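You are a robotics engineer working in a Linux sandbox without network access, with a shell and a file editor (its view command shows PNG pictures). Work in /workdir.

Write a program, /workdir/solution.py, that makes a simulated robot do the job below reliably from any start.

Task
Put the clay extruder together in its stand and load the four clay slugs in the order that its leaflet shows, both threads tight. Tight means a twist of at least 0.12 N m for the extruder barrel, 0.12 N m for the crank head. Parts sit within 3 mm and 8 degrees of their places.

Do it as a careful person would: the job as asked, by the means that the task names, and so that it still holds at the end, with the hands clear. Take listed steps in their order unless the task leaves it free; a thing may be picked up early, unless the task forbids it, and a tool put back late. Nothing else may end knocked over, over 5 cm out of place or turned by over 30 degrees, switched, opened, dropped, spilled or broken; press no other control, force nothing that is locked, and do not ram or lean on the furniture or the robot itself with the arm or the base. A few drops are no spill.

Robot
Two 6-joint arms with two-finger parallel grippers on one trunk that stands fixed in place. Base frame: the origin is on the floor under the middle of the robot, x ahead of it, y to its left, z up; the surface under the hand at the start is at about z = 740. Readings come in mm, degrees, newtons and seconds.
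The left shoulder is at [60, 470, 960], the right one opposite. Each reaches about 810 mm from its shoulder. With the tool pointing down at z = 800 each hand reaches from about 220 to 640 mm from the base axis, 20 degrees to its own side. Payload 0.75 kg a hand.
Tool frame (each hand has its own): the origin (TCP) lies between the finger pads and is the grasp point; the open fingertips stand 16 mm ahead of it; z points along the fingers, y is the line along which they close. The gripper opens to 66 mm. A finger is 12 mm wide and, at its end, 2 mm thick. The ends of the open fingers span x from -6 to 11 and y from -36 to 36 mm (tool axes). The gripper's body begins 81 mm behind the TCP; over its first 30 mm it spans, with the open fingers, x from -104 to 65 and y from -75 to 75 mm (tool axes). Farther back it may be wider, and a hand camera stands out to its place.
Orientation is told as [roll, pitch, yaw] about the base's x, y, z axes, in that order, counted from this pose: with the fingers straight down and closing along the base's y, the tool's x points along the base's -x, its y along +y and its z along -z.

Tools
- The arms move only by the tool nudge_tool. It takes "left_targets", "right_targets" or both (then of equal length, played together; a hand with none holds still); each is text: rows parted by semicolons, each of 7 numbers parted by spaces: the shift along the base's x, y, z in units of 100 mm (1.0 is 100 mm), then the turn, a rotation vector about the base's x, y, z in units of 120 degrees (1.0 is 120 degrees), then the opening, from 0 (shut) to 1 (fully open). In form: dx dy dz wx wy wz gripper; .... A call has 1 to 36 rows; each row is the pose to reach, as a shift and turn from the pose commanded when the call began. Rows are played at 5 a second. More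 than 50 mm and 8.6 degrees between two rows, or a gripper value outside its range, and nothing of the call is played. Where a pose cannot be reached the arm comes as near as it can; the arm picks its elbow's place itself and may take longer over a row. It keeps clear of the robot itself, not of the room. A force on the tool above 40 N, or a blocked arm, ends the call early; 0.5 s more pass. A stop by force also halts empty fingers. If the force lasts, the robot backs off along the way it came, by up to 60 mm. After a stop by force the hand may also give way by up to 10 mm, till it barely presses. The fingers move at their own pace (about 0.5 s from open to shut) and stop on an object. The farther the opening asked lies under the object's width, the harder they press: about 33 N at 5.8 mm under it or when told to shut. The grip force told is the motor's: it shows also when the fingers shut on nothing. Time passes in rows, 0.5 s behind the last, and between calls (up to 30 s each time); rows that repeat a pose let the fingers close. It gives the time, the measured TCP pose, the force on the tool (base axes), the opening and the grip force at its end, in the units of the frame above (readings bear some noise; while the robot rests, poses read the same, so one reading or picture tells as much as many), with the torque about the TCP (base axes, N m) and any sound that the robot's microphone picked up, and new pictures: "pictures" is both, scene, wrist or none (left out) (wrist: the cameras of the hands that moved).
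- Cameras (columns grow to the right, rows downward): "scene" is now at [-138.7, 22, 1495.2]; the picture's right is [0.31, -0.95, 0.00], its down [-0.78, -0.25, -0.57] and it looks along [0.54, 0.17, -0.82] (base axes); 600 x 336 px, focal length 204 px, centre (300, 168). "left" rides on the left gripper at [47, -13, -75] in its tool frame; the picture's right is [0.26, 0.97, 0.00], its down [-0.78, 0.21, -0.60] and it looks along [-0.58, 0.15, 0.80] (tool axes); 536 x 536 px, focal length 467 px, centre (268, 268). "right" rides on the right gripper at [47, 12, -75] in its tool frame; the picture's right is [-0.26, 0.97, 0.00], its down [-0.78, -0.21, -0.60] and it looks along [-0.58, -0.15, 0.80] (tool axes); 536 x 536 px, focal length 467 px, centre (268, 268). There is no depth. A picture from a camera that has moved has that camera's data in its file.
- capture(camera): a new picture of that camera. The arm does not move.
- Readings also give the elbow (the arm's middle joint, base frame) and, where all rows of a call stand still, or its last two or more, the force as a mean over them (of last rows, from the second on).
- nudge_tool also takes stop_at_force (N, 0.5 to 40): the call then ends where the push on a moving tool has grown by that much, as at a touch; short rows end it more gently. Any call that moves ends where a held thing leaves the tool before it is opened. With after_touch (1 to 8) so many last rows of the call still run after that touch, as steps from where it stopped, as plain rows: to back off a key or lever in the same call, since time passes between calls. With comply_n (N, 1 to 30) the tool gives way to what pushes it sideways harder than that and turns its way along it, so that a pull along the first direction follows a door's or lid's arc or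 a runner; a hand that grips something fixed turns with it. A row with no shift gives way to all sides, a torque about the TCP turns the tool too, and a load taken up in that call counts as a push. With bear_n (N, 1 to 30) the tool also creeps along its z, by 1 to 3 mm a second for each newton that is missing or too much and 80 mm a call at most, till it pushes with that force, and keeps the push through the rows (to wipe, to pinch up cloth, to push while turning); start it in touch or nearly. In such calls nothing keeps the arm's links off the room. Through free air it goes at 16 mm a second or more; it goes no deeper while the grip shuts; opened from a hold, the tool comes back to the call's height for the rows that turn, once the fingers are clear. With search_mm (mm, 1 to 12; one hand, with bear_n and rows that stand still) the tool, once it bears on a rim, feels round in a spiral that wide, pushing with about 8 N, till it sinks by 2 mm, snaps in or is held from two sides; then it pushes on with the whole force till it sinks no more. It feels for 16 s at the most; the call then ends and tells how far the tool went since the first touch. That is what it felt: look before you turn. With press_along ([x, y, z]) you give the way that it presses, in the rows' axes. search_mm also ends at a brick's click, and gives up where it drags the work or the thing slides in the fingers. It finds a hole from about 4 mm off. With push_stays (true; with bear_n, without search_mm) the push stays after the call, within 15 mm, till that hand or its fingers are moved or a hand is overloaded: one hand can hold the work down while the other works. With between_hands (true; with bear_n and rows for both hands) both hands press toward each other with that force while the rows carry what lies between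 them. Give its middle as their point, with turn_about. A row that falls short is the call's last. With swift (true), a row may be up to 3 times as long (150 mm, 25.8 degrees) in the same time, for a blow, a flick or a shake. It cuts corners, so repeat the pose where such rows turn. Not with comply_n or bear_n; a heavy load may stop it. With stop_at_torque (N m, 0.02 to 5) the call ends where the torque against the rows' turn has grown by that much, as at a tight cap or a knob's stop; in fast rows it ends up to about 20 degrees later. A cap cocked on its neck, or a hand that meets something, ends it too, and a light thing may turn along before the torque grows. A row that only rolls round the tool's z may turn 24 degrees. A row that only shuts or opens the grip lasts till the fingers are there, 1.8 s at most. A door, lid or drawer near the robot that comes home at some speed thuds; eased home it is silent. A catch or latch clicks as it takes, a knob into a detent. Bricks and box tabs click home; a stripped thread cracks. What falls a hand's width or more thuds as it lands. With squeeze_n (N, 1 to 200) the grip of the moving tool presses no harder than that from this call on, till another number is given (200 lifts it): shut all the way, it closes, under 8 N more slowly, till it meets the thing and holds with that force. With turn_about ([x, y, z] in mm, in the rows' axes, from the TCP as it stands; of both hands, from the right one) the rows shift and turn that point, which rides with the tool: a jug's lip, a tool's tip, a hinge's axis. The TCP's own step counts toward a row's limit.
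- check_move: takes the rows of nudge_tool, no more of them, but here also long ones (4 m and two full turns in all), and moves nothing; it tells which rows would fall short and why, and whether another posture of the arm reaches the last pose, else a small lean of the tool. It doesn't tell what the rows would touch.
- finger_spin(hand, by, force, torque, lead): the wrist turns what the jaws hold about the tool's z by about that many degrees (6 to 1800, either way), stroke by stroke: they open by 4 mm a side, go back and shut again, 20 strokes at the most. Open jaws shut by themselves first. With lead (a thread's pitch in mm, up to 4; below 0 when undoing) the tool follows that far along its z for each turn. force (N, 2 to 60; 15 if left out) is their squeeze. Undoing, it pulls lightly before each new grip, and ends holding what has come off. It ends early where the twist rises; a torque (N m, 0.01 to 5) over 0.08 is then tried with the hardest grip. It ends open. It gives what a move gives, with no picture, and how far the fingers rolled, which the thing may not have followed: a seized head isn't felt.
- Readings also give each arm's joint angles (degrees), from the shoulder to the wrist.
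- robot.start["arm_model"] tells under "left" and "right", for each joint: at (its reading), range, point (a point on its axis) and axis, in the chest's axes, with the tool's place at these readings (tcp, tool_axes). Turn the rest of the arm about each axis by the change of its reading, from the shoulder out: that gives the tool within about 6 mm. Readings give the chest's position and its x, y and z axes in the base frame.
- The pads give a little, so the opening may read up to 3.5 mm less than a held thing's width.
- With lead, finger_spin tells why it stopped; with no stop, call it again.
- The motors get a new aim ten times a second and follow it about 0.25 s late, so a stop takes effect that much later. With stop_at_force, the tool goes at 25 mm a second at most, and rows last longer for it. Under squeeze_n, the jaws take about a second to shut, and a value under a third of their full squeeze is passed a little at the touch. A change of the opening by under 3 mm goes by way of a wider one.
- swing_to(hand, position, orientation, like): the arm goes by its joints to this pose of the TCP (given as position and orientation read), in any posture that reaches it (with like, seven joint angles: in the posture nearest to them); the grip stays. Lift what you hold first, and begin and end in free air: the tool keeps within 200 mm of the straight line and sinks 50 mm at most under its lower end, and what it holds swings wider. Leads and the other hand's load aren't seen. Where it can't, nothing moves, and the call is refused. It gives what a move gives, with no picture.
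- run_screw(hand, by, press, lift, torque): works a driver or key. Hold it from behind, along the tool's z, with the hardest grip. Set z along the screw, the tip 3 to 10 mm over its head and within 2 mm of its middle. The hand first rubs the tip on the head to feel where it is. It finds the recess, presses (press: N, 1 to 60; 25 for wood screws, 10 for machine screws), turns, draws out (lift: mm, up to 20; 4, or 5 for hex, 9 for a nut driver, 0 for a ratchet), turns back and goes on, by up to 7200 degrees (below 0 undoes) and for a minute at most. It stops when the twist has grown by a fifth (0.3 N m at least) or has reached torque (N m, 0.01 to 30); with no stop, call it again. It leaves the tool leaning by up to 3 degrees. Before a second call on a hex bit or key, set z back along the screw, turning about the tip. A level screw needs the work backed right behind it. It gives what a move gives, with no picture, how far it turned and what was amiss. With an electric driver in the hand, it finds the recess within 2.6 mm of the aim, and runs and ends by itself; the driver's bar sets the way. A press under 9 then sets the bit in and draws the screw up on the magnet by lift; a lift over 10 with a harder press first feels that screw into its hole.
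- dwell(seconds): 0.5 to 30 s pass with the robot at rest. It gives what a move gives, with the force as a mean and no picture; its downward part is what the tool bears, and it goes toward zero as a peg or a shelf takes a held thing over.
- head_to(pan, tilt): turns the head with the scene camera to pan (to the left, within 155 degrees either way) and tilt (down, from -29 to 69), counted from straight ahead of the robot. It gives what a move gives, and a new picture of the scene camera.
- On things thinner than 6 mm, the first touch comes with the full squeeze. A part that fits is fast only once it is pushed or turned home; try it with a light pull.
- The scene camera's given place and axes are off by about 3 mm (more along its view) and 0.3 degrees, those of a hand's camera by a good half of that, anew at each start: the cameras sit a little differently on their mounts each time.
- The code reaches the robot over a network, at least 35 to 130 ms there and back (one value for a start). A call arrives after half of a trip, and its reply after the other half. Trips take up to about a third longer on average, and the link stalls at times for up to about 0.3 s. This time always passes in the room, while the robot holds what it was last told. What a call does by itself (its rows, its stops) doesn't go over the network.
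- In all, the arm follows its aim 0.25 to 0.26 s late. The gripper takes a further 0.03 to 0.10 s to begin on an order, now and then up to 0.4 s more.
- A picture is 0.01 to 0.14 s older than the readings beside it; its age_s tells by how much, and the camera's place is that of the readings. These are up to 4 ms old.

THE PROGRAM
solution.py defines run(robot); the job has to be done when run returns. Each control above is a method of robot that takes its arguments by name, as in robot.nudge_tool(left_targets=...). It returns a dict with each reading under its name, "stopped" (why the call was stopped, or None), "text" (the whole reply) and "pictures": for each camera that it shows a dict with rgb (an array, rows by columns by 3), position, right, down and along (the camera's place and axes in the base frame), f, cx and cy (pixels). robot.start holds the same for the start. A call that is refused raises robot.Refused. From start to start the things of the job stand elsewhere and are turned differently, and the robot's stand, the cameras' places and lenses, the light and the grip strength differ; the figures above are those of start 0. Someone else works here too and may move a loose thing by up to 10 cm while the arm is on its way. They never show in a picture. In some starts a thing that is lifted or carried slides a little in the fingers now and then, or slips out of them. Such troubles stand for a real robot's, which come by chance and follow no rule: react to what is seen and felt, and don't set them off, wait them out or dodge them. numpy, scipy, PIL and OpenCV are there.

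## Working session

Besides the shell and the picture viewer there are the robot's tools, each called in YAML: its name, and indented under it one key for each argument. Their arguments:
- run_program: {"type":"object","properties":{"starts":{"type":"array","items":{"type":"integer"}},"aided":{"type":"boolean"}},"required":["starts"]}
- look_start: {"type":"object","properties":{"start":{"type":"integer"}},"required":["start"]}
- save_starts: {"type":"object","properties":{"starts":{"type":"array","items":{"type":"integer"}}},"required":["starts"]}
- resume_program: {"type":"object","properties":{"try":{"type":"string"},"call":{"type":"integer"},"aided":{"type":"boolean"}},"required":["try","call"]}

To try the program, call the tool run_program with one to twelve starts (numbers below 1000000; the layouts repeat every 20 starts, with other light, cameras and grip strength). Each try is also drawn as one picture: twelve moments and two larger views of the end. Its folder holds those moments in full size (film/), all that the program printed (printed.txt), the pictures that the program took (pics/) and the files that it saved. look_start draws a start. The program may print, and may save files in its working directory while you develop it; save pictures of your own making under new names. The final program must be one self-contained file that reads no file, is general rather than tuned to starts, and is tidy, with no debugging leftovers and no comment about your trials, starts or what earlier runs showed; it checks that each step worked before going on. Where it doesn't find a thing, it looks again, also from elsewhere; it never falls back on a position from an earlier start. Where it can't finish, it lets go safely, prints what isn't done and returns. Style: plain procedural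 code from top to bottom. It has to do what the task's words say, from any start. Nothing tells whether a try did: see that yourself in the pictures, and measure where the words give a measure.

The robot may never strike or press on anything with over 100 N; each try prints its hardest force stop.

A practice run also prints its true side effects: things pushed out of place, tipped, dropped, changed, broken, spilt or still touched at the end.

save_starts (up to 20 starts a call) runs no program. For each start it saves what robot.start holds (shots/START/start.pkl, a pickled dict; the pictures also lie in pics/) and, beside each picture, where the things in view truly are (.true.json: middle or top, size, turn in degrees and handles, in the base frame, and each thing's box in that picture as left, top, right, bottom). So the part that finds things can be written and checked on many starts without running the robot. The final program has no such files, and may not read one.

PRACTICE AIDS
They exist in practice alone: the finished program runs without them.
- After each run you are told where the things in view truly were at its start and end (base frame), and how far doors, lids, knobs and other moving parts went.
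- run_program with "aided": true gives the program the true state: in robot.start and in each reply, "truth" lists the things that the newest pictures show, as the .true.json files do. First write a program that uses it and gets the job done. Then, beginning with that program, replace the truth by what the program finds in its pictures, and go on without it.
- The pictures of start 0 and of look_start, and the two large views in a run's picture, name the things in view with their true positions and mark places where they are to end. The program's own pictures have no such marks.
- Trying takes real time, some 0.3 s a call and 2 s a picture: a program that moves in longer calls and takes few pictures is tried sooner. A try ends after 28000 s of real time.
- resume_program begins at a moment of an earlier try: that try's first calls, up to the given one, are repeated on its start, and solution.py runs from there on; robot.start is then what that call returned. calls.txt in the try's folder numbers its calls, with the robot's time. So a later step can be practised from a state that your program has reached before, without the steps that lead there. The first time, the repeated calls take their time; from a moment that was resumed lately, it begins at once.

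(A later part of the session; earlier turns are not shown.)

```bash
cd /workdir && cat dev/src/50_find.py dev/src/60_handle.py
```

```text
# ---------------------------------------------------------------- finding the parts

SURE = 0.75  # the share of a part's edges from which on it is not mistaken for another thing


def scene_view(job, pan=0.0, tilt=56.0):
    """A picture of the head's camera, with both arms out of its way."""
    for arm in job["arms"]:
        park(job, arm)
    return make_view(job["robot"].head_to(pan=pan, tilt=tilt)["pictures"]["scene"])


def survey(job):
    """Find the stand and the leaflet, and read the slugs' order."""
    for pan, tilt in ((0, 56), (0, 45), (15, 50), (-15, 50), (8, 38), (-8, 62)):
        view = scene_view(job, pan, tilt)
        stand = find_stand(view)
        leaflet = stand and find_leaflet(view, stand[1])
        order = leaflet and read_order(view, leaflet)
        if order:
            job.update(stand=stand, leaflet=leaflet, order=order, area=work_area(stand, leaflet))
            job["clutter"] = clutter(job, view)
            return
    raise Trouble("the stand and its leaflet were not made out")


def fit_part(view, name, R, p, doubt, search, any_turn=False):
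    """Fit an upright part near this pose. Its place is least sure along the line of sight."""
    part = PARTS[name]
    turns = range(0, part["period"], 15) if any_turn and part["period"] else [0]
    away = turn(UP * heading(p - view["p"]))[:, 0]
    shifts = (0, -1, 1, -2, 2) if len(turns) == 1 else (0, -1, 1)
    starts = [(turn(UP * angle) @ R, p + shift * doubt * away) for angle in turns for shift in shifts]
    return best_fit(view, part["shape"], starts, [doubt, doubt, 2.5, 0.5, 0.5, 8 if part["period"] else 0], search)


def merit(fit):
    """How far a part's fit is to be believed. Parts seldom lean, and a leaning fit may be the true pose's mirror image."""
    return (fit["share"] - min(abs(wrapped(lean(fit["R"]), 90)), 20) / 150) * min(fit["count"], 45)


def fit_fallen(view, name, turns, middle, doubt, search):
    """Fit a part that may lie any way and on anything, with its body near this point and turned about as one of these.

    So free a fit meets more edges by chance, which is taken off its share.
    """
    height = PARTS[name]["body"][1]
    shape = raised(PARTS[name]["shape"], -height)
    fit = max((fit_shape(view, shape, R, middle, [doubt] * 3 + [10] * 3, search) for R in turns), key=merit)
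    return dict(fit, p=fit["p"] - fit["R"][:, 2] * height, share=fit["share"] - 0.08)


def ways_to_lie(name):
    """Orientations near all those in which a fallen part may come to rest."""
    if name in TALL_PARTS:
        ways = itertools.product(range(0, 360, 12), [100 if name == "crank" else 90], [0])
    elif name == "nozzle":
        ways = itertools.product(range(0, 360, 30), range(0, 181, 30), (0, 30))
    else:
        ways = itertools.product(range(0, 360, 30), range(0, 91, 30), [0])
    return [turn(UP * yaw) @ turn([0, tip, 0]) @ turn(UP * roll) for yaw, tip, roll in ways if tip % 180 or yaw == 0]


def middle_of(name, R, p):
    """The middle of a part's body."""
    return p + R[:, 2] * PARTS[name]["body"][1]


def without_others(job, view, name):
    """The view with the robot's base, the extruder and the tall parts other than this one marked as covered."""
    pixels = np.moveaxis(np.indices(view["covered"].shape)[::-1], 0, -1)
    view = dict(view, covered=view["covered"] | (at_height(view, pixels, BASE_TOP)[..., 0] < BASE_EDGE))
    plate, *above_plate = assembly(job)["solids"]
    cover(view, dict(solids=above_plate + [plate] * (name not in job["fallen"])), *job["stand"], 0)
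    for other, pose in job["places"].items():
        if other != name and other in TALL_PARTS:
            cover(view, PARTS[other]["shape"], *pose, 1)
    return view


def spotted(job, view, name):
    """The places at which a picture shows something like this part, upright."""
    view = without_others(job, view, name)
    return [place for _, place in spot(job, view, PARTS[name]["marks"]) + (spot_in_shade(job, view) if name == "white" else [])]


def spotted_fallen(job, view, name):
    """The points at which a picture shows something like this part's body, if the part may have fallen."""
    if name not in job["fallen"]:
        return []
    radius = PARTS[name]["width"] / 2
    marks = [(PARTS[name]["body"][0], radius, radius + 2, 1.0)]
    return [place + UP * radius for _, place in spot(job, without_others(job, view, name), marks)]


def slug_colour(job, view, middle):
    """The colour of the small round thing at this point. White looks grey in the shade."""
    inside = middle + np.vstack([loop(4, z, 12) for z in (-4, 0, 4)])
    tint = np.median(sample(table_tints(view, job["area"] == 1), project(view, inside)[None])[0], axis=0)
    colour = min(SLUG_COLOURS + ("brass",), key=lambda colour: np.linalg.norm(tint - TINTS[colour]))
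    return "white" if colour == "black" and tint[2] > -0.28 and middle[0] < SHADE_EDGE else colour


def blotchiness(view, p):
    """How uneven the top of a slug at p looks. Clay is plain, unlike print that happens to show the same edges."""
    top = p + np.vstack([loop(radius, 15, 12) for radius in (1.5, 3, 4.5, 6)])
    brightness = sample(view["smooth"], project(view, top)[None])[0].mean(1)
    return brightness.std() / (brightness.mean() + 25)


def recognise(job, view, name):
    """The best fit of a part to a picture of a hand's camera, or None."""
    alone = without_others(job, view, name)
    fits = [fit_part(alone, name, np.eye(3), place + UP * 15 * (name == "die"), 9, 16, any_turn=True)
            for place in spotted(job, view, name)]
    if name in SLUG_COLOURS:
        fits = [dict(fit, share=fit["share"] - 3 * blotchiness(view, fit["p"]) * (fit["p"][0] > SHADE_EDGE)) for fit in fits]
    fits += [fit_fallen(alone, name, ways_to_lie(name), middle, 6, 12) for middle in spotted_fallen(job, view, name)]
    fits = [fit for fit in fits if fit["share"] > 0.55 and fit["count"] > 20
            and (name not in SLUG_COLOURS or slug_colour(job, view, middle_of(name, fit["R"], fit["p"])) == name)]
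    return max(fits, key=merit, default=None)


def nearer_arm(job, place):
    return min(job["arms"], key=lambda arm: np.linalg.norm((place - arm["shoulder"])[:2]))


def take_turn(job, arm):
    """Have the other arm make room for this one."""
    park(job, job["arms"][arm is job["arms"][0]])
    job["working"] = arm
    return arm


def sight(job, name, place):
    """Look for a part round a place with the nearer hand's camera, and from other sides where it is only glimpsed.

    Gives its pose from a clear and well centred picture, or None.
    """
    for swing in (0, 0, 50, -50):
        arm = take_turn(job, nearer_arm(job, place))
        facing_base = 70 * np.sign(outward(arm, place)) * (place[0] < SHADE_EDGE)
        view = look_at(job, arm, place + UP * PARTS[name]["height"] / 2, 270 - abs(swing), swing + facing_base)
        fit = view and recognise(job, view, name)
        if not fit:
            break
        before, place = place, np.append(middle_of(name, fit["R"], fit["p"])[:2], TABLE)
        if fit["share"] > SURE and np.linalg.norm((place - before)[:2]) < 45:
            return fit["R"], fit["p"]
    return None


def locate(job, view, name):
    """Find a part: where the head spots it, where it was last seen, then all over the table, from the base on."""
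    likely = spotted_fallen(job, view, name) + spotted(job, view, name)
    last_seen = [job["places"].pop(name)[1]] if name in job["places"] else []
    everywhere = [np.array([x, job["stand"][1][1] + y, TABLE]) for x in np.linspace(205, job["stand"][1][0] + 110, 3)
                  for y in (0, 150, -150, 300, -300)]
    for place in likely[:1] + last_seen + likely[1:] + everywhere:
        pose = sight(job, name, np.append(place[:2], TABLE))
        if pose:
            job["places"][name] = pose
            return
    job["fallen"].add(name)
    raise Trouble(f"the {name} was not found")


def look_for(job, name):
    """Find a part, and the tall ones too if they are no longer where they were: they stand in the hands' way."""
    view = scene_view(job)
    job["clutter"] = clutter(job, view)
    for other in TALL_PARTS:
        known = job["places"].get(other)
        stayed = known and any(np.linalg.norm((place - known[1])[:2]) < 25 for place in spotted(job, view, other))
        if other != name and other not in job["put_in"] and not stayed:
            locate(job, view, other)
    locate(job, view, name)


# ---------------------------------------------------------------- picking up and putting in

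SOCKET_TOP = 50.75
SHIFTS = np.vstack([np.zeros(3), 3 * np.eye(3), -3 * np.eye(3)])


def assembly(job):
    """The stand with those parts in it that show from outside."""
    return joined([STAND] + [placed(PARTS[name]["shape"], *pose) for name, pose in job["seats"].items()])


def mouth(job):
    """The uppermost part in the stand, with its origin in the mouth that takes the next one, and that mouth's height."""
    if not job["seats"]:
        return raised(STAND, -SOCKET_TOP), SOCKET_TOP
    name, (_, seat) = list(job["seats"].items())[-1]
    return raised(PARTS[name]["shape"], -PARTS[name]["height"]), seat[2] + PARTS[name]["height"]


def tool_place(grip, R, p):
    """The tool's position for gripping, turned as R, at the point p."""
    return p - R @ [grip[1], 0, grip[2]]


def grip_pose(grip, p, yaw, tilt):
    """The tool's pose for gripping an upright part that stands at p."""
    R = pointing(yaw, tilt)
    return R, tool_place(grip, R, p + UP * grip[0])


def best_yaw(arm, grip, solids, points, R, p, tilt, period):
    """How well it suits to hold a part at this pose, and the best yaw for that."""
    middle = outward(arm, p)
    first = middle + wrapped(heading(R[:, 1]) - middle, period) if period else middle
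    yaws = [yaw for yaw in first + np.arange(-12, 13) * (period or 10) if abs(yaw - middle) <= 120]
    return max((comfort(arm, solids, points, *grip_pose(grip, p, yaw, tilt)) - abs(yaw - middle) / 90, yaw) for yaw in yaws)


def entry_yaw(job, arm, name, solids, grip, tilt):
    """How well it suits to bring a part to the mouth with this grip and tilt, and the best yaw for that."""
    R, p = job["stand"]
    return best_yaw(arm, grip, solids, hand_points(PARTS[name]["width"] + 18), R, p + UP * (mouth(job)[1] + 15), tilt,
                    60 if name == "nozzle" else 0)


def plan(job, name):
    """Choose the arm and how to turn the tool for picking a part up, such that it can be put in as well."""
    part = PARTS[name]
    R, p = job["places"][name]
    round_part, round_stand = obstacles(job, p), obstacles(job, job["stand"][1])
    points = hand_points(part["width"] + 18)
    coming_in = np.vstack([points, points - [0, 0, 25]])
    best = dict(score=-np.inf)
    for tilt, arm in itertools.product(sorted(range(-16, 57, 4), key=abs), job["arms"]):
        if best["score"] > 10 - abs(tilt) / 8:
            break
        picking, yaw = best_yaw(arm, part["grip"], round_part, coming_in, R, p, tilt, part["period"])
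        score = min(picking, entry_yaw(job, arm, name, round_stand, part["grip"], tilt)[0]) - abs(tilt) / 8
        if score > best["score"]:
            best = dict(score=score, arm=arm, R=pointing(yaw, tilt))
    return best


def set_fingers(job, arm, opening, **options):
    move(job, arm, [arm["aim"]] * 2, opening, **options)


def rise(job, arm, height):
    """Lift the tool straight up."""
    pose = tool_pose(arm)
    glide(job, arm, *lifted(arm, pose, pose[1][2] + height))


def over(arm, name, grip, R, p):
    """The pose from which the open fingers come down round a part, to the pose R, p."""
    return lifted(arm, (R, p - R[:, 2] * (PARTS[name]["height"] - grip[0] - grip[2] + 32)))


def close_in(job, arm, name, R, p, level=1.3):
    """Bring the open fingers down round a part, to within `level` of this pose's height."""
    arm["asked"] = min(PARTS[name]["width"] + 18, FULL_OPENING)
    steer(job, arm, *lifted(arm, (R, p - R[:, 2] * 8)), 2.5, 4)
    steer(job, arm, R, p, 1.1, level)


def shut_on(job, arm, name):
    set_fingers(job, arm, 0, squeeze_n=PARTS[name]["squeeze"])
    if not holds(arm, name):
        raise Trouble(f"the fingers did not close on the {name}")


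def pick(job, arm, name, grip, R):
    """Grip a part with the tool turned as R, and lift it. Near the base, it is drawn out from under its edge."""
    R_part, p_part = job["places"][name]
    travel(job, arm, *over(arm, name, grip, R, tool_place(grip, R, p_part + R_part[:, 2] * grip[0])), FULL_OPENING)
    view = look(job, arm)
    if name in job["fallen"]:
        fit = fit_fallen(view, name, [R_part], middle_of(name, R_part, p_part), 4, 25)
    else:
        fit = fit_part(view, name, R_part, p_part, 4, 25)
    if fit["share"] < 0.55 or np.linalg.norm(fit["p"] - p_part) > 20:
        raise Trouble(f"the {name} is no longer where it was")
    job["places"][name] = fit["R"], fit["p"]
    R = fit["R"] @ R_part.T @ R
    p = tool_place(grip, R, fit["p"] + fit["R"][:, 2] * grip[0])
    if name == "die" and name in job["fallen"]:
        close_in(job, arm, name, R, p + UP * 5)
        press_down(job, arm, R, p - UP * 3, 0.5)
    else:
        close_in(job, arm, name, R, p)
    shut_on(job, arm, name)
    R, p = tool_pose(arm)
    off_base = np.array([np.clip(SHADE_EDGE - p[0], 0, 15), 0, 0])
    arm["load"] = dict(name=name, R=R.T @ fit["R"], p=R.T @ (fit["p"] - p) * [1, 0, 1],
                       origin=(turn(UP * (heading(R[:, 1]) - 90)), fit["p"] + off_base))
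    del job["places"][name]
    glide(job, arm, *lifted(arm, (R, p + off_base), p[2] + 25))


def holding_pose(arm, R, p):
    """The tool's pose that holds its load at p, upright in the frame R, with the pads closing along that frame's y."""
    load = arm["load"]
    up = load["R"][:, 2]
    sideways = np.array([0, 1, 0]) - up * up[1]
    sideways /= np.linalg.norm(sideways)
    R_tool = R @ np.array([np.cross(sideways, up), sideways, up])
    return R_tool, p - R_tool @ load["p"]


def measure_mouth(job, view):
    """The pose of the stand's uppermost mouth as this picture shows it."""
    top, height = mouth(job)
    R, p = job["stand"][0], job["stand"][1] + UP * height
    whole = best_fit(view, raised(assembly(job), -height), [(R, p + shift) for shift in SHIFTS], [3, 3, 3, 1, 1, 1.5], 16)
    fit = fit_shape(view, top, whole["R"], whole["p"], [1.5, 1.5, 0.7, 1, 1, 1.5])
    if fit["share"] < 0.45 or fit["count"] < 20:
        raise Trouble("the extruder doesn't show as it should")
    return whole["R"], fit["p"]


def hover(job, arm, yaw):
    """Bring the load over the mouth, as little to one side as lets the camera see it, and measure both."""
    entry = job["stand"][1] + UP * mouth(job)[1]
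    rim = entry + loop(15, 0)
    choices = []
    for x, y in itertools.product(range(-30, 31, 5), repeat=2):
        R, p = holding_pose(arm, turn(UP * yaw), entry + turn(UP * yaw) @ [x, y, 16])
        seen = visible(arm["view"], project(arm["view"], (rim - p) @ R)).mean()
        choices.append((min(seen, 0.85) - np.hypot(x, y) / 70 + min(slack(arm, R, p) - 3, 0) / 10, R, p))
    _, R, p = max(choices, key=lambda choice: choice[0])
    travel(job, arm, *lifted(arm, (R, p)))
    return measure_mouth(job, look(job, arm))


def let_go(job, arm, height, back=0.0):
    """Stop pressing, open the fingers, and draw the hand so far back along them and then up by this height."""
    arm["load"] = None
    glide(job, arm, *tool_pose(arm))
    set_fingers(job, arm, FULL_OPENING)
    if back:
        R, p = tool_pose(arm)
        glide(job, arm, *lifted(arm, (R, p - R[:, 2] * back)))
    rise(job, arm, height)


def above_grip(name, grip="grip"):
    """How far the open hand has to rise to come clear of a part."""
    return PARTS[name]["height"] - PARTS[name][grip][0] + 25


def fingertip_room(arm):
    """How far the load may go into the mouth before the fingertips meet the rim. With the crank they pass outside it."""
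    load = arm["load"]
    return np.inf if load["name"] == "crank" else min((np.array([x, 0, 16]) - load["p"]) @ load["R"][:, 2] for x in (-3, 9))


def line_up(job, arm, name):
    """Hold the load just over the mouth, turned to fit. Gives its frame and the mouth's place."""
    up, foot = arm["load"]["R"][:, 2], arm["load"]["p"]
    tilt = heading([-up[2], -up[0]])
    suits, yaw = entry_yaw(job, arm, name, obstacles(job, job["stand"][1]), (0, foot[0], foot[2]), tilt)
    if suits < -5:
        raise Trouble(f"the {name} has swung in the fingers, too far to be put in")
    R_mouth, entry = hover(job, arm, yaw)
    R = R_mouth @ turn(UP * (yaw - heading(R_mouth[:, 0])))
    if name == "nozzle":
        held = R_mouth.T @ holding_pose(arm, R, entry)[0] @ arm["load"]["R"]
        R = R @ turn(-UP * wrapped(heading(held[:, 0]), 60))
    steer(job, arm, *holding_pose(arm, R, entry + R[:, 2] * 11), 2, 3)
    look(job, arm)
    steer(job, arm, *holding_pose(arm, R, entry + R[:, 2] * max(3.5, 1.5 - fingertip_room(arm))), 0.6, 1.5)
    return R, entry


def lower(job, arm, name, R, entry):
    """Lower the load into the mouth as far as the fingertips allow, which with the die is not at all. Tells if it went in."""
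    wanted, enough, hardest = PARTS[name]["entering"]
    depth = min(wanted, fingertip_room(arm) - 1)
    return not wanted or press_down(job, arm, *holding_pose(arm, R, entry - R[:, 2] * depth), hardest) < max(depth - enough, 1.5)


def note_put_in(job, arm):
    """Note that the load is now in the stand."""
    name = arm["load"]["name"]
    if "rest" in PARTS[name]:
        turned = heading((job["stand"][0].T @ tool_pose(arm)[0] @ arm["load"]["R"])[:, 0])
        job["seats"][name] = turn(UP * turned * (name == "crank")), UP * PARTS[name]["rest"]
    job["put_in"].append(name)


def put_in(job, arm, name):
    """Set the load into the mouth and let go of it. A loose part slides down the rest of the way."""
    look(job, arm)
    for _ in range(3):
        if lower(job, arm, name, *line_up(job, arm, name)):
            break
        rise(job, arm, 20)
    else:
        raise Trouble(f"the {name} did not go in")
    note_put_in(job, arm)
    let_go(job, arm, above_grip(name))


def set_down(job, arm, frame, place):
    """Set the load down on a place, upright in this frame, and let go of it."""
    load = arm["load"]
    R = holding_pose(arm, frame, place)[0]
    middle = R @ middle_of(load["name"], load["R"], load["p"])
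    p = place - [middle[0], middle[1], (load_points(load) @ R[2]).min()]
    rise(job, arm, 25)
    travel(job, arm, *lifted(arm, (R, p + UP * 15)))
    press_down(job, arm, R, p - UP * 3, 0.0)
    job["places"][load["name"]] = R @ load["R"], R @ load["p"] + p
    let_go(job, arm, above_grip(load["name"]), 25)


# ---------------------------------------------------------------- standing a fallen part up

def clear_place(job, arm, solids):
    """A place on the table that has room round it and lies well within the arm's reach."""
    places = job["stand"][1] + [(x, y, 0) for x in range(-120, 101, 20) for y in range(-260, 261, 20)]
    return max(places, key=lambda place: min(clearance(solids, place + loop(5, 5, 4)), 70)
               - abs(np.linalg.norm((place - arm["shoulder"])[:2]) - 450) / 8)


def settling(name, angle):
    """What it costs to let go of a part that leans by this angle: the least if it surely drops on its foot."""
    quarters = round(abs(angle) / 90)
    tipping = heading([PARTS[name]["height"], PARTS[name]["width"]])
    off = abs(wrapped(angle, 90))
    return 7 * quarters + off / 15 if off < (90 - tipping if quarters == 1 else tipping) / 2 else np.inf


def plan_turning(job, name, grip):
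    """Choose how to grip a fallen part, and where and how to set it down so that it ends as near upright as can be."""
    part = PARTS[name]
    R_part, middle = job["places"][name][0], middle_of(name, *job["places"][name])
    solids, points = obstacles(job, middle), hand_points(part["width"] + 18)
    ends = [R_part] if "seat" in part else [R_part, R_part @ turn([180, 0, 0])]
    best = dict(score=-np.inf)
    for arm in job["arms"]:
        place = clear_place(job, arm, solids)
        settings = [(*best_yaw(arm, grip, solids, points, np.eye(3), place, tilt, 0), tilt) for tilt in range(-50, 81, 5)]
        for end, yaw, tilt in itertools.product(ends, range(0, 360, 30 if part["period"] else 10), range(-180, 180, 5)):
            R = end @ pointing(yaw, tilt)
            if R[2, 2] > -0.55 or abs(R[2, 1]) > 0.15:
                continue
            picking = comfort(arm, solids, points, R, tool_place(grip, R, middle))
            for setting, set_yaw, set_tilt in settings:
                score = min(picking, setting) - settling(name, wrapped(tilt - set_tilt)) - R[2, 2] + np.cos(np.radians(set_tilt))
                if min(picking, setting) > 2 and score > best["score"]:
                    best = dict(score=score, arm=arm, end=end, R=R, place=place,
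                                frame=turn(UP * set_yaw) @ turn([0, tilt - set_tilt, 0]))
    return best


def turn_over(job, name):
    """Pick a fallen part up and set it down upright, or else so that it can be stood up next time."""
    grip = PARTS[name]["body"][1], 3, 16 if name == "die" else 12
    choice = plan_turning(job, name, grip)
    if "arm" not in choice:
        raise Trouble(f"the {name} lies where no hand can grip it")
    arm = take_turn(job, choice["arm"])
    job["places"][name] = choice["end"], middle_of(name, *job["places"][name]) - choice["end"][:, 2] * grip[0]
    pick(job, arm, name, grip, choice["R"])
    arm["load"]["origin"] = choice["frame"], choice["place"]
    set_down(job, arm, *arm["load"]["origin"])
```

```bash
cd /workdir && cat dev/src/65_check.py dev/src/70_screw.py dev/src/80_run.py; cat dev/dbg.py dev/e1.py dev/x_drop.py dev/t_turn.py dev/build.py
```

```text
# ---------------------------------------------------------------- checking what was put in

FINGERTIPS = (0, 3, 16)
# How red and how blue the bore looks against the stand's plate, by the part that is uppermost in it.
BORE_TINTS = dict(nozzle=(-0.35, 0.55), die=(0.19, 0.07), white=(0.19, 0.07), black=(0.19, 0.07), purple=(0.19, 0.31),
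                  pink=(0.58, 0.25), piston=(0.38, -0.76))


def take_back(job, name):
    """Note that a part is not in the stand after all."""
    job["seats"].pop(name, None)
    job["put_in"].remove(name)
    job["fallen"].add(name)


def measure_seat(job, arm, name):
    """The pose of the uppermost part in a picture from the side, and how far it is over its seat and out of true."""
    part, (R, p) = PARTS[name], job["seats"][name]
    R_stand, p_stand = job["stand"]
    below = placed(assembly(dict(seats={key: pose for key, pose in job["seats"].items() if key != name})), R.T, -R.T @ p)
    planes = below["planes"] + part["shape"]["planes"]
    turns = range(0, part["period"], 15) if part["period"] else [0]
    wobble = 0.2 if "twist" in part else 2
    for swing in (0, 50, -50):
        view = look_at(job, arm, p_stand + p + UP * min(part["height"] / 2, 15), 210, swing, 16)
        if not view:
            continue
        base = best_fit(view, dict(below, planes=planes), [(R_stand @ R, p_stand + p + shift) for shift in SHIFTS],
                        [3, 3, 3, 1, 1, 1.5], 16)
        starts = [(base["R"] @ turn(UP * angle), base["p"] + UP * z) for z in (0, 3, 6, 9) for angle in turns]
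        fit = best_fit(view, dict(part["shape"], planes=planes), starts, [0.2, 0.2, 2, wobble, wobble, 8 if part["period"] else 0], 0)
        if min(base["share"], fit["share"]) > 0.6:
            return (fit["R"], fit["p"]), (fit["p"] - base["p"])[2] + p[2] - part["seat"], lean(base["R"].T @ fit["R"])
    take_back(job, name)
    raise Trouble(f"the {name} doesn't show in the stand")


def check_nozzle(job, arm):
    """See that the nozzle is down in its socket; if it is perched on it, it is to be picked up from there."""
    pose, height, angle = measure_seat(job, arm, "nozzle")
    if height > 2.5 or angle > 5:
        take_back(job, "nozzle")
        job.update(places=dict(job["places"], nozzle=pose), perched=True)
        raise Trouble("the nozzle is not down in its socket")


def ring_share(view, ring):
    """How much of a ring shows as an edge."""
    pixels = project(view, ring)
    normals = pixels - pixels.mean(0)
    offsets, clear = edge_profiles(view, pixels, normals / np.linalg.norm(normals, axis=1)[:, None], 3)
    return (clear * (np.abs(offsets) < 0.7)).max(1).mean()


def poke(job, arm):
    """Push what has stuck in the mouth down with the shut fingertips."""
    entry = job["stand"][1] + UP * mouth(job)[1]
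    solids, points = obstacles(job, entry), hand_points(FULL_OPENING)
    choices = [(*best_yaw(arm, FINGERTIPS, solids, points, job["stand"][0], entry + UP * 25, tilt, 0), tilt)
               for tilt in range(0, 45, 4)]
    _, yaw, tilt = max(choices, key=lambda choice: choice[0] - choice[2] / 8)
    travel(job, arm, *lifted(arm, grip_pose(FINGERTIPS, entry + UP * 35, yaw, tilt)))
    entry = measure_mouth(job, look(job, arm))[1]
    set_fingers(job, arm, 0, squeeze_n=10)
    steer(job, arm, *grip_pose(FINGERTIPS, entry + UP * 20, yaw, tilt), 1.0, 3)
    press_down(job, arm, *grip_pose(FINGERTIPS, entry - UP * 3, yaw, tilt), 4.0)
    rise(job, arm, 35)
    set_fingers(job, arm, FULL_OPENING)


def check_inside(job, arm, name):
    """See from above that a loose part lies square down in the bore, and help it down where it has stuck."""
    radius = PARTS[name]["width"] / 2
    for clear in (0.42, 0.35, 0.27, 0.27):
        view = look_down(job, arm, job["stand"][1] + UP * mouth(job)[1])
        R, entry = measure_mouth(job, view)
        if max(ring_share(view, loop(radius, -depth) @ R.T + entry) for depth in range(6, 90, 2)) > clear:
            break
        poke(job, arm)
    else:
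        raise Trouble(f"the {name} is stuck in the mouth")
    rings = np.vstack([loop(share * radius, -10) for share in (0.65, 0.76, 0.87)])
    bore, plate = (sample(view["smooth"], project(view, points)[None])[0] for points in (entry + rings, job["stand"][1] + loop(45, 14)))
    seen = tints_of(bore, np.median(plate, axis=0)).mean(0)[:2]
    if np.linalg.norm(seen - BORE_TINTS[name]) > 1.5 * min(np.linalg.norm(seen - tint) for tint in BORE_TINTS.values()):
        take_back(job, name)
        raise Trouble(f"the {name} doesn't show in the bore")


# ---------------------------------------------------------------- screwing

PITCH = 1.5
# Twists as they are felt, in N m. The joints' friction alone may feel like 0.11, and a weak grip slips at 0.24.
# On its seat, a thread's twist grows by about 0.04 with each step of a stroke.
RISING, FIRM, HARD = 0.11, 0.16, 0.3
BEARING = 3.5  # N
BAR_PLAY = 22.0  # how far the crank's bar may be turned from the middle of the gap between the fingers


def plan_strokes(job, name):
    """Choose the arm and the least tilt that allow good strokes round the stand's axis, and their range of yaws."""
    foot = job["stand"][1] + job["seats"][name][1]
    plans = []
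    for arm, tilt in itertools.product(job["arms"], range(0, 37, 4)):
        middle = outward(arm, foot)
        sweep = next((angle for angle in range(0, 155, 2) for side in (-1, 1)
                      if slack(arm, *grip_pose(PARTS[name]["twist"], foot, middle + side * angle, tilt)) < 0), 155) - 2
        enough = 95 - BAR_PLAY if name == "crank" else 60
        plans.append((min(sweep, enough) - tilt / 20 + sweep / 1000, arm, tilt, (middle - sweep, middle + sweep)))
    return max(plans, key=lambda plan: plan[0])[1:]


def first_yaw(name, R, yaws):
    """The yaw at which the next stroke begins, with the part turned as R."""
    if name != "crank":
        return yaws[1]
    bar = yaws[1] + BAR_PLAY - (yaws[1] + BAR_PLAY - heading(R[:, 1])) % 180
    return min(yaws[1], bar if bar > yaws[0] + 60 else bar + BAR_PLAY)


def twist_felt(arm):
    """The twist that resists a clockwise turn, from the torque about the tool's axis and the lag of the hand's roll."""
    axis = arm["read"][0][:, 2]
    told = -np.dot(arm["reply"][arm["side"] + "_torque"], axis)
    lag = inverse(arm, *arm["aim"])[5] - inverse(arm, *arm["read"])[5] - 0.3
    return (told + STIFFNESS[5] * lag) / 2 / -axis[2]


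def stroke(job, arm, name, angle):
    """Turn the gripped part clockwise by this angle, in steps. Tells if it got tight.

    The hand bears down on the part, the harder the more it rises, so that it cannot draw anything out of the stand.
    """
    R, p = tool_pose(arm)
    axis = p + R @ [PARTS[name]["twist"][1], 0, PARTS[name]["twist"][2]]
    way = [(turn(-UP * turned) @ R, axis + turn(-UP * turned) @ (p - axis) - UP * PITCH * turned / 360)
           for turned in np.arange(0, angle + 1, 4)]
    felt, heights = [0.0], []
    while way:
        count = 1 if felt[-1] > RISING else 3
        heights.append(tool_pose(arm)[1][2])
        press = min(BEARING + heights[-1] - min(heights), 9.0)
        move(job, arm, [command_for(arm, joints_for(arm, *pose), 0.0, press) for pose in way[:count]])
        del way[:count]
        if twist_felt(arm) > RISING:
            move(job, arm, [arm["aim"]] * 3)
        felt.append(twist_felt(arm))
        if felt[-1] > HARD or sum(twist > FIRM for twist in felt[-7:]) == 5:
            return True
    return False


def screw(job, name):
    """Screw a part home, stroke by stroke, till it is tight and down on its seat."""
    part = PARTS[name]
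    arm, tilt, yaws = plan_strokes(job, name)
    take_turn(job, arm)
    R_stand, p_stand = job["stand"]
    R, foot = R_stand @ job["seats"][name][0], p_stand + job["seats"][name][1]
    for _ in range(16):
        travel(job, arm, *over(arm, name, part["twist"], *grip_pose(part["twist"], foot, first_yaw(name, R, yaws), tilt)),
               FULL_OPENING)
        fit = fit_part(look(job, arm), name, R, foot, 3, 16, any_turn=True)
        if fit["share"] < 0.5:
            R, foot = measure_seat(job, arm, name)[0]
            continue
        R, foot = fit["R"], fit["p"]
        yaw = first_yaw(name, R, yaws)
        close_in(job, arm, name, *grip_pose(part["twist"], foot, yaw, tilt), 3.0)
        shut_on(job, arm, name)
        tight = stroke(job, arm, name, yaw - yaws[0])
        R = turn(UP * (heading(tool_pose(arm)[0][:, 1]) - 90 - yaw)) @ R
        job["seats"][name] = R_stand.T @ R, UP * part["seat" if tight else "rest"]
        let_go(job, arm, above_grip(name, "twist"))
        if tight:
            if measure_seat(job, arm, name)[1] > 2.8:
                raise Trouble(f"the {name} is hard to turn before it is down")
            return
    raise Trouble(f"the {name} does not get tight")


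# ---------------------------------------------------------------- the job

def note_loss(job, arm):
    """Note that the load has left the fingers. Over the mouth it may have dropped in, which the step's check will show."""
    name = arm["load"]["name"]
    R, p = tool_pose(arm)
    place = np.append((R @ arm["load"]["p"] + p)[:2], TABLE)
    job["fallen"].add(name)
    if np.linalg.norm(place - job["stand"][1]) < 25:
        note_put_in(job, arm)
    else:
        job["places"][name] = np.eye(3), place
    arm["load"] = None


def recover(job):
    """Put back what a hand still holds, and bring the hands up into free air."""
    for arm in job["arms"]:
        with contextlib.suppress(Trouble):
            if arm["load"] and holds(arm, arm["load"]["name"]):
                set_down(job, arm, *arm["load"]["origin"])
        if arm["load"]:
            note_loss(job, arm)
        with contextlib.suppress(Trouble):
            if arm["asked"] < FULL_OPENING or arm["read"][1][2] < LOWEST_LOOK:
                let_go(job, arm, 70)


def find_upright(job, name):
    """Find a part, and stand it up if it has fallen over."""
    for _ in range(5):
        look_for(job, name)
        if lean(job["places"][name][0]) < 12:
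            return
        turn_over(job, name)
    raise Trouble(f"the {name} does not stay upright")


def fetch(job, name):
    """Find a part, pick it up and put it into the stand."""
    if not job.pop("perched", False):
        find_upright(job, name)
    choice = plan(job, name)
    arm = take_turn(job, choice["arm"])
    pick(job, arm, name, PARTS[name]["grip"], choice["R"])
    put_in(job, arm, name)


def add_part(job, name):
    """Do the leaflet's step for one part and check it; try again where something goes wrong."""
    for _ in range(6):
        try:
            if name not in job["put_in"]:
                fetch(job, name)
            if name == "nozzle":
                check_nozzle(job, job["working"])
            elif "twist" in PARTS[name]:
                screw(job, name)
            else:
                check_inside(job, job["working"], name)
            return
        except Trouble as trouble:
            print(f"{name}: {trouble}")
            recover(job)
    raise Trouble(f"the {name} could not be put in its place")


def run(robot):
    job = dict(robot=robot, arms=[new_arm(robot.start, side) for side in ("left", "right")], working=None,
               stand=None, clutter=[], places={}, put_in=[], seats={}, fallen=set())
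    to_do = ["nozzle", "die", "barrel", "slugs", "piston", "crank"]
    try:
        for arm in job["arms"]:
            take_over(job, arm)
        survey(job)
        calibrate(job)
        to_do[3:4] = job["order"]
        while to_do:
            add_part(job, to_do[0])
            del to_do[0]
        print("The extruder is put together and loaded, and both threads are tight.")
    except (Trouble, robot.Refused) as trouble:
        print(f"Stopped, because {trouble}. Not done: {', '.join(to_do)}.")
        recover(job)
    for arm in job["arms"]:
        with contextlib.suppress(Trouble):
            park(job, arm)
import pickle,os,time,sys
np.set_printoptions(precision=1,suppress=True,linewidth=220)
class Wrap:
    def __init__(s,robot): s.r=robot;s.start=robot.start;s.Refused=robot.Refused;s.n=0;s.t=0;s.last=robot.start
    def __getattr__(s,name):
        f=getattr(s.r,name)
        def g(**k):
            s.n+=1;r=f(**k);s.t=r.get('clock',s.t);s.last=r
            if r.get('stopped'): log('STOP',name,r['stopped'])
            known=('clock','left_','right_','chest','head pan','stops so','left joints','right joints')
            extra=[l for l in r['text'].splitlines() if l.strip() and not l.startswith(known)]
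            if extra: log('TEXT',name,' | '.join(extra)[:400])
            return r
        return g
W=None;NV=[0]
LOG=[None]
def log(*a):
    LOG[0]=LOG[0] or open('log.txt','w');print('%4d %6.1f'%(W.n,W.t),*a,flush=True,file=LOG[0])
def fitstr(f): return 'share %.2f n %d p %s r %s sd %s'%(f['share'],f['count'],f['p'],turn_of(f['R']),np.sqrt(np.diag(f['cov'])))
_make_view=make_view
def make_view(pic):
    v=_make_view(pic);v['rgb']=np.asarray(pic['rgb']);return v
def overlay(v,shape,R,p,tag):
    P,uv,n,o=edge_points(v,shape,R,p);im=np.ascontiguousarray(v['rgb'][::-1,::-1,::-1]);uv=535-uv;size=400
    im=(255*(im/255.)**.75).astype(np.uint8)
    c,hf=((uv.min(0)+uv.max(0))/2,np.ptp(uv,axis=0).max()/2+25) if len(uv) else (np.array([268,268]),268)
    s=size/(2*hf);M=np.array([[s,0,-(c[0]-hf)*s],[0,s,-(c[1]-hf)*s]]);o=cv2.warpAffine(im,M,(size,size),flags=cv2.INTER_CUBIC)
    for u in uv: cv2.circle(o,tuple(int(x) for x in M@np.r_[u,1]*8),8,(0,0,255),-1,cv2.LINE_AA,3)
    NV[0]+=1;cv2.putText(o,'%d %s'%(W.n,tag),(3,14),0,.5,(0,255,255));os.makedirs('ov',exist_ok=True);cv2.imwrite('ov/%04d_%03d_%s.png'%(W.n,NV[0],tag.split()[0]),o)
def keep(v,**k):
    os.makedirs('views',exist_ok=True)
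    pickle.dump(dict({a:b for a,b in v.items() if a!='smooth'},**k),open('views/%04d_%03d.pkl'%(W.n,NV[0]),'wb'))
_best_fit=best_fit
def best_fit(view,shape,starts,spread,search):
    f=_best_fit(view,shape,starts,spread,search);who=sys._getframe(1).f_code.co_name
    log('  fit',who,fitstr(f),'from',starts[0][1]);overlay(view,shape,f['R'],f['p'],who+' %.2f'%f['share']);keep(view,who=who,fit=f,start=starts[0],shape=shape)
    return f
_fit_fallen=fit_fallen
def fit_fallen(view,name,turns,*a):
    f=_fit_fallen(view,name,turns,*a);shape=PARTS[name]['shape'];who='fallen'
    log('  fit fallen',name,'lean %.0f hd %.0f'%(lean(f['R']),heading(f['R'][:,2])),fitstr(f),'from',a[0])
    if f['share']>0.5 or len(turns)==1: overlay(view,shape,f['R'],f['p'],who+' %.2f'%f['share']);keep(view,who=who,fit=f,shape=shape)
    return f
_steer=steer;_move=move;TR=[None]
def move(job,arm,poses,*a,**k):
    _move(job,arm,poses,*a,**k)
    if TR[0]: TR[0]()
def steer(job,arm,R,p,*a,**k):
    out=[]
    def note():
        Rn,pn=tool_pose(arm);m=p-pn;out.append('%.1f,%.1f,%.1f/%.1f'%(*m,np.linalg.norm(turn_of(R@Rn.T))))
    note();TR[0]=note
    try: return _steer(job,arm,R,p,*a,**k)
    finally: TR[0]=None;log('  steer',*a,' '.join(out),'| lead',arm['trim'])
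_travel=travel
def travel(job,arm,R,p,*a,**k):
    t=W.t;_travel(job,arm,R,p,*a,**k);log('  travel',arm['side'],'%.0fs'%(W.t-t),'miss',p-tool_pose(arm)[1])
def state(arm,tag):
    r=arm['reply'];s=arm['side'];R,p=tool_pose(arm)
    log(' ',tag,'tcp',p,'yaw %.1f'%(heading(R[:,1])-90),'F',np.array(r[s+'_force']),'T',r[s+'_torque'][2],'op',arm['opening'])
_stroke=stroke
def stroke(job,arm,name,angle,*a,**k):
    state(arm,'grip');out=[];p0=tool_pose(arm)[1];y0=heading(tool_pose(arm)[0][:,1]);tw=PARTS[name]['twist'];dev=[]
    def ax(): R,p=tool_pose(arm);return p+R@[tw[1],0,tw[2]]
    a0=ax()
    def note(): out.append('%.0f'%(100*twist_felt(arm)));dev.append(ax()-a0)
    TR[0]=note
    try: r=_stroke(job,arm,name,angle,*a,**k)
    finally:
        TR[0]=None;log('  twists',' '.join(out))
    log('  stroke %.0f turned %.0f'%(angle,(y0-heading(tool_pose(arm)[0][:,1]))%360),'dev',np.min(dev,0),np.max(dev,0),'op',arm['opening']);return r
def brief(x):
    if isinstance(x,dict): return x['side'] if 'side' in x else '' if 'robot' in x or 'smooth' in x else '{'+' '.join('%s=%s'%(k,brief(v)) for k,v in x.items())+'}'
    if isinstance(x,np.ndarray): return 'R'+str(turn_of(x)) if x.shape==(3,3) else str(x)
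    if isinstance(x,(tuple,list)): return '('+' '.join(brief(v) for v in x[:6])+')'
    if isinstance(x,float): return '%.2f'%x
    return str(x)
def traced(name,before=False):
    f=globals()[name]
    def g(*a,**k):
        if before: log(name,*[brief(x) for x in a])
        try: r=f(*a,**k)
        except Trouble as e: log(name,'TROUBLE',e);raise
        if not before: log(' ',name,*([] if before else [brief(x) for x in a]),'->',brief(r))
        return r
    globals()[name]=g
_press_down=press_down
def press_down(job,arm,R,p,*a,**k):
    global glide
    g=glide;out=[]
    def glide(job,arm,*b,**kk):
        g(job,arm,*b,**kk)
        if len(b)>3: out.append('%g:%.1f,%.1f,%.1f'%(b[3],*(tool_pose(arm)[1]-p)))
    try: return _press_down(job,arm,R,p,*a,**k)
    finally: glide=g;log('  down',' '.join(out))
_ring_share=ring_share;RINGS=[]
def ring_share(v,ring):
    r=_ring_share(v,ring);RINGS.append(r)
    if len(RINGS)==42: log('  rings %.2f'%max(RINGS),''.join('%d'%min(9,10*x) for x in RINGS));RINGS.clear()
    return r
_rise=rise
def rise(job,arm,h):
    p=tool_pose(arm)[1];_rise(job,arm,h);log('  rise',h,tool_pose(arm)[1]-p)
for _n in('plan_turning','plan','line_up','measure_mouth','lower','slug_colour','fingertip_room','plan_strokes','measure_seat'): traced(_n)
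for _n in('locate','pick','put_in','look_at','screw','poke','set_down','turn_over','note_loss','recover','check_inside'): traced(_n,True)
_set_fingers=set_fingers
def set_fingers(job,arm,opening,**k):
    _set_fingers(job,arm,opening,**k);log('  fingers',opening,'->',arm['opening'],arm['reply'][arm['side']+'_grasp_force'])
def checkpoint(job,tag):
    os.makedirs('ck',exist_ok=True);pickle.dump({k:v for k,v in job.items() if k!='robot'},open('ck/%04d_%s.pkl'%(W.n,tag),'wb'));log('CHECKPOINT',tag)
def restore(path):
    job=pickle.load(open(path,'rb'));job['robot']=W;W.n=int(os.path.basename(path)[:4]);return job
def snap(job,arm,tag):
    v=tool_view(job,arm);os.makedirs('ov',exist_ok=True);im=np.ascontiguousarray(v['rgb'][::-1,::-1,::-1]);NV[0]+=1
    cv2.putText(im,'%d %s'%(W.n,tag),(3,14),0,.5,(0,255,255));cv2.imwrite('ov/%04d_%03d_snap.png'%(W.n,NV[0]),im)
    R,p=tool_pose(arm);keep(dict(v,R=R@v['R'],p=R@v['p']+p),who=tag,stand=job['stand'])

def guarded(body):
    def run(robot):
        global W;W=Wrap(robot)
        try: body(W)
        except Exception as e:
            import traceback;log(traceback.format_exc());print('EXC',repr(e))
    return run

CALLS=[]
_play=play
def play(job,arm,poses,*a,**k):
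    before=arm['aim'];r=_play(job,arm,poses,*a,**k);rp=arm['reply'];sd=arm['side']
    CALLS.append(dict(n=W.n,t=W.t,side=sd,rows=len(poses),qc=inverse(arm,*poses[-1]),qr=inverse(arm,*arm['read']),qj=np.delete(rp[sd+'_joint angles'],2),aim=poses[-1],read=arm['read'],true=tool_pose(arm),
        F=rp[sd+'_force'],T=rp[sd+'_torque'],op=arm['opening'],stopped=r,tag=TAG[0],load=arm['load'] and dict(arm['load'])))
    with open('calls.pkl','ab') as f: pickle.dump(CALLS[-1],f)
    return r
TAG=['']

_print=print
def print(*a,**k):
    _print(*a,**k)
    if 'file' not in k: log('PRINT',*a)
_add_part=add_part
def add_part(job,name):
    checkpoint(job,name);_add_part(job,name)
_screw=screw
def screw(job,name):
    checkpoint(job,name+'_in');_screw(job,name)
_calibrate=calibrate
def calibrate(job):
    log('stand',brief(job['stand']),job['order']);_calibrate(job);log('stand',brief(job['stand']),[a['offsets'] for a in job['arms']])
run=guarded(run)
RNG=np.random.default_rng(5)
def drop(job,arm):
    """dev only: open the fingers while carrying"""
    R,p=tool_pose(arm);d=(job['stand'][1]-p)*[1,1,0];n=np.linalg.norm(d)
    h=RNG.uniform(15,90);go=RNG.uniform(0.1,0.6)*n
    glide(job,arm,*lifted(arm,(R,p),p[2]+h))
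    R,p=tool_pose(arm);poses=commands(arm,straight((R,p),lifted(arm,(R,p+d/n*go)),20))
    k=int(RNG.integers(0,max(len(poses)-5,1)));Ra,pa=arm['aim']
    rows=[[*(q-pa)/100,*turn_of(S@Ra.T)/120,0.0 if i<k else 1.0] for i,(S,q) in enumerate(poses)][:36]
    r=job['robot'].nudge_tool(**{arm['side']+'_targets':'; '.join(' '.join('%.6f'%v for v in row) for row in rows)})
    take_readings(arm,r);arm['load']=None;arm['asked']=FULL_OPENING;take_over(job,arm);log('DROP h %.0f go %.0f'%(h,go),tool_pose(arm)[1])
NAMES={'nozzle':'extruder nozzle','die':'die disc','barrel':'extruder barrel','piston':'brass piston','crank':'crank head',**{c:c+' clay slug' for c in SLUG_COLOURS}}
def truth_of(name):
    t=W.last.get('truth') or []
    t=t['things'] if isinstance(t,dict) else t
    return next((x for x in t if x['name']==NAMES[name]),None)
def body(robot):
    global RNG;RNG=np.random.default_rng(int(abs(robot.start['left_position'][0])*10))
    job = dict(robot=robot, arms=[new_arm(robot.start, side) for side in ("left", "right")], working=None,
               stand=None, clutter=[], places={}, put_in=[], seats={})
    for arm in job["arms"]: take_over(job, arm)
    survey(job);calibrate(job);data=[]
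    for name in('nozzle','die','piston',*SLUG_COLOURS,'barrel','crank'):
        try:
            look_for(job,name);c=plan(job,name);arm=take_turn(job,c['arm']);pick(job,arm,name,c['yaw'],c['tilt']);p0=tool_pose(arm)[1];drop(job,arm)
            job['put_in'].append(name);rise(job,arm,30);t=None;views=[]
            sv=scene_view(job);t=truth_of(name)
            guess=np.array(t['centre']) if t else p0*[1,1,0]+UP*TABLE
            for sw in(0,50,-50):
                arm=take_turn(job,nearer_arm(job,guess));v=look_at(job,arm,guess*[1,1,0]+UP*(TABLE+10),270-abs(sw),sw) if guess[2]>700 else None
                if v:
                    t=truth_of(name) or t;guess=np.array(t['centre']) if t else guess;views.append({k:x for k,x in v.items() if k!='smooth'})
            print(name,p0[:2],t and (t['centre'],t['tilt']))
            data.append(dict(name=name,truth=t,views=views,scene={k:x for k,x in sv.items() if k!='smooth'},job={k:v for k,v in pickle.loads(pickle.dumps({k:v for k,v in job.items() if k!='robot'})).items()}))
            pickle.dump(data,open('drops.pkl','wb'))
        except Trouble as e: print(name,'TROUBLE',e);recover(job)
run=guarded(body)
import sys;sys.path.insert(0,'/workdir/dev')
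from t_plan import *
np.set_printoptions(precision=0,suppress=True,linewidth=200)
rng=np.random.default_rng(int(sys.argv[1]))
for k in range(int(sys.argv[2])):
    s=int(rng.integers(20));job,pos=setup(s);name=['nozzle','nozzle','pink','piston','barrel','crank','die'][k%7]
    ORDER=('nozzle','die','barrel',*SLUG_COLOURS,'piston','crank');i=ORDER.index(name)
    job['places']={n:pos[n] for n in ORDER[i:] if n in pos}
    for n in ORDER[:i]:
        if 'seat' in PARTS[n]: job['seats'][n]=np.eye(3),UP*PARTS[n]['seat']
    tip=[180,90,90,90,90,100,17][k%7];R=turn(UP*rng.uniform(0,360))@turn([0,tip,0])
    while True:
        m=pos.get(name,pos['barrel'])[1]*[1,1,0]+np.r_[rng.normal(0,50,2),TABLE]
        if m[0]>max(200,job['stand'][1][0]-225) and clearance(obstacles(dict(job,places={n:v for n,v in job['places'].items() if n!=name})),np.array([m+UP*5]))>20: break
    h=PARTS[name]['body'][1];z=-((np.vstack(PARTS[name]['shape']['solids'])-UP*h)@R[2]).min();m=m+UP*z
    job['places'][name]=R,m-R[:,2]*h;t=time.time()
    c=plan_turning(job,name,(h,3,16 if name=='die' else 12))
    if 'arm' not in c: print(s,name,tip,m,'NONE');continue
    Rs=c['frame']@c['end'].T@c['R']
    print(s,name,tip,m,'hd %.0f'%heading(R[:,2]),c['arm']['side'],'score %.1f'%c['score'],'pick lean %.0f'%(180-lean(c['R'])),'ends %.0f'%lean(c['frame']),'place',c['place'][:2],'%.1fs'%(time.time()-t),flush=True)
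import sys,glob
src=''.join(open(f).read() for f in sorted(glob.glob('/workdir/dev/src/*.py')))
for extra in sys.argv[1:]: src+='\n\n'+open(extra).read()
open('/workdir/solution.py','w').write(src)
compile(src,'solution.py','exec');print(len(src.splitlines()),'lines')
```

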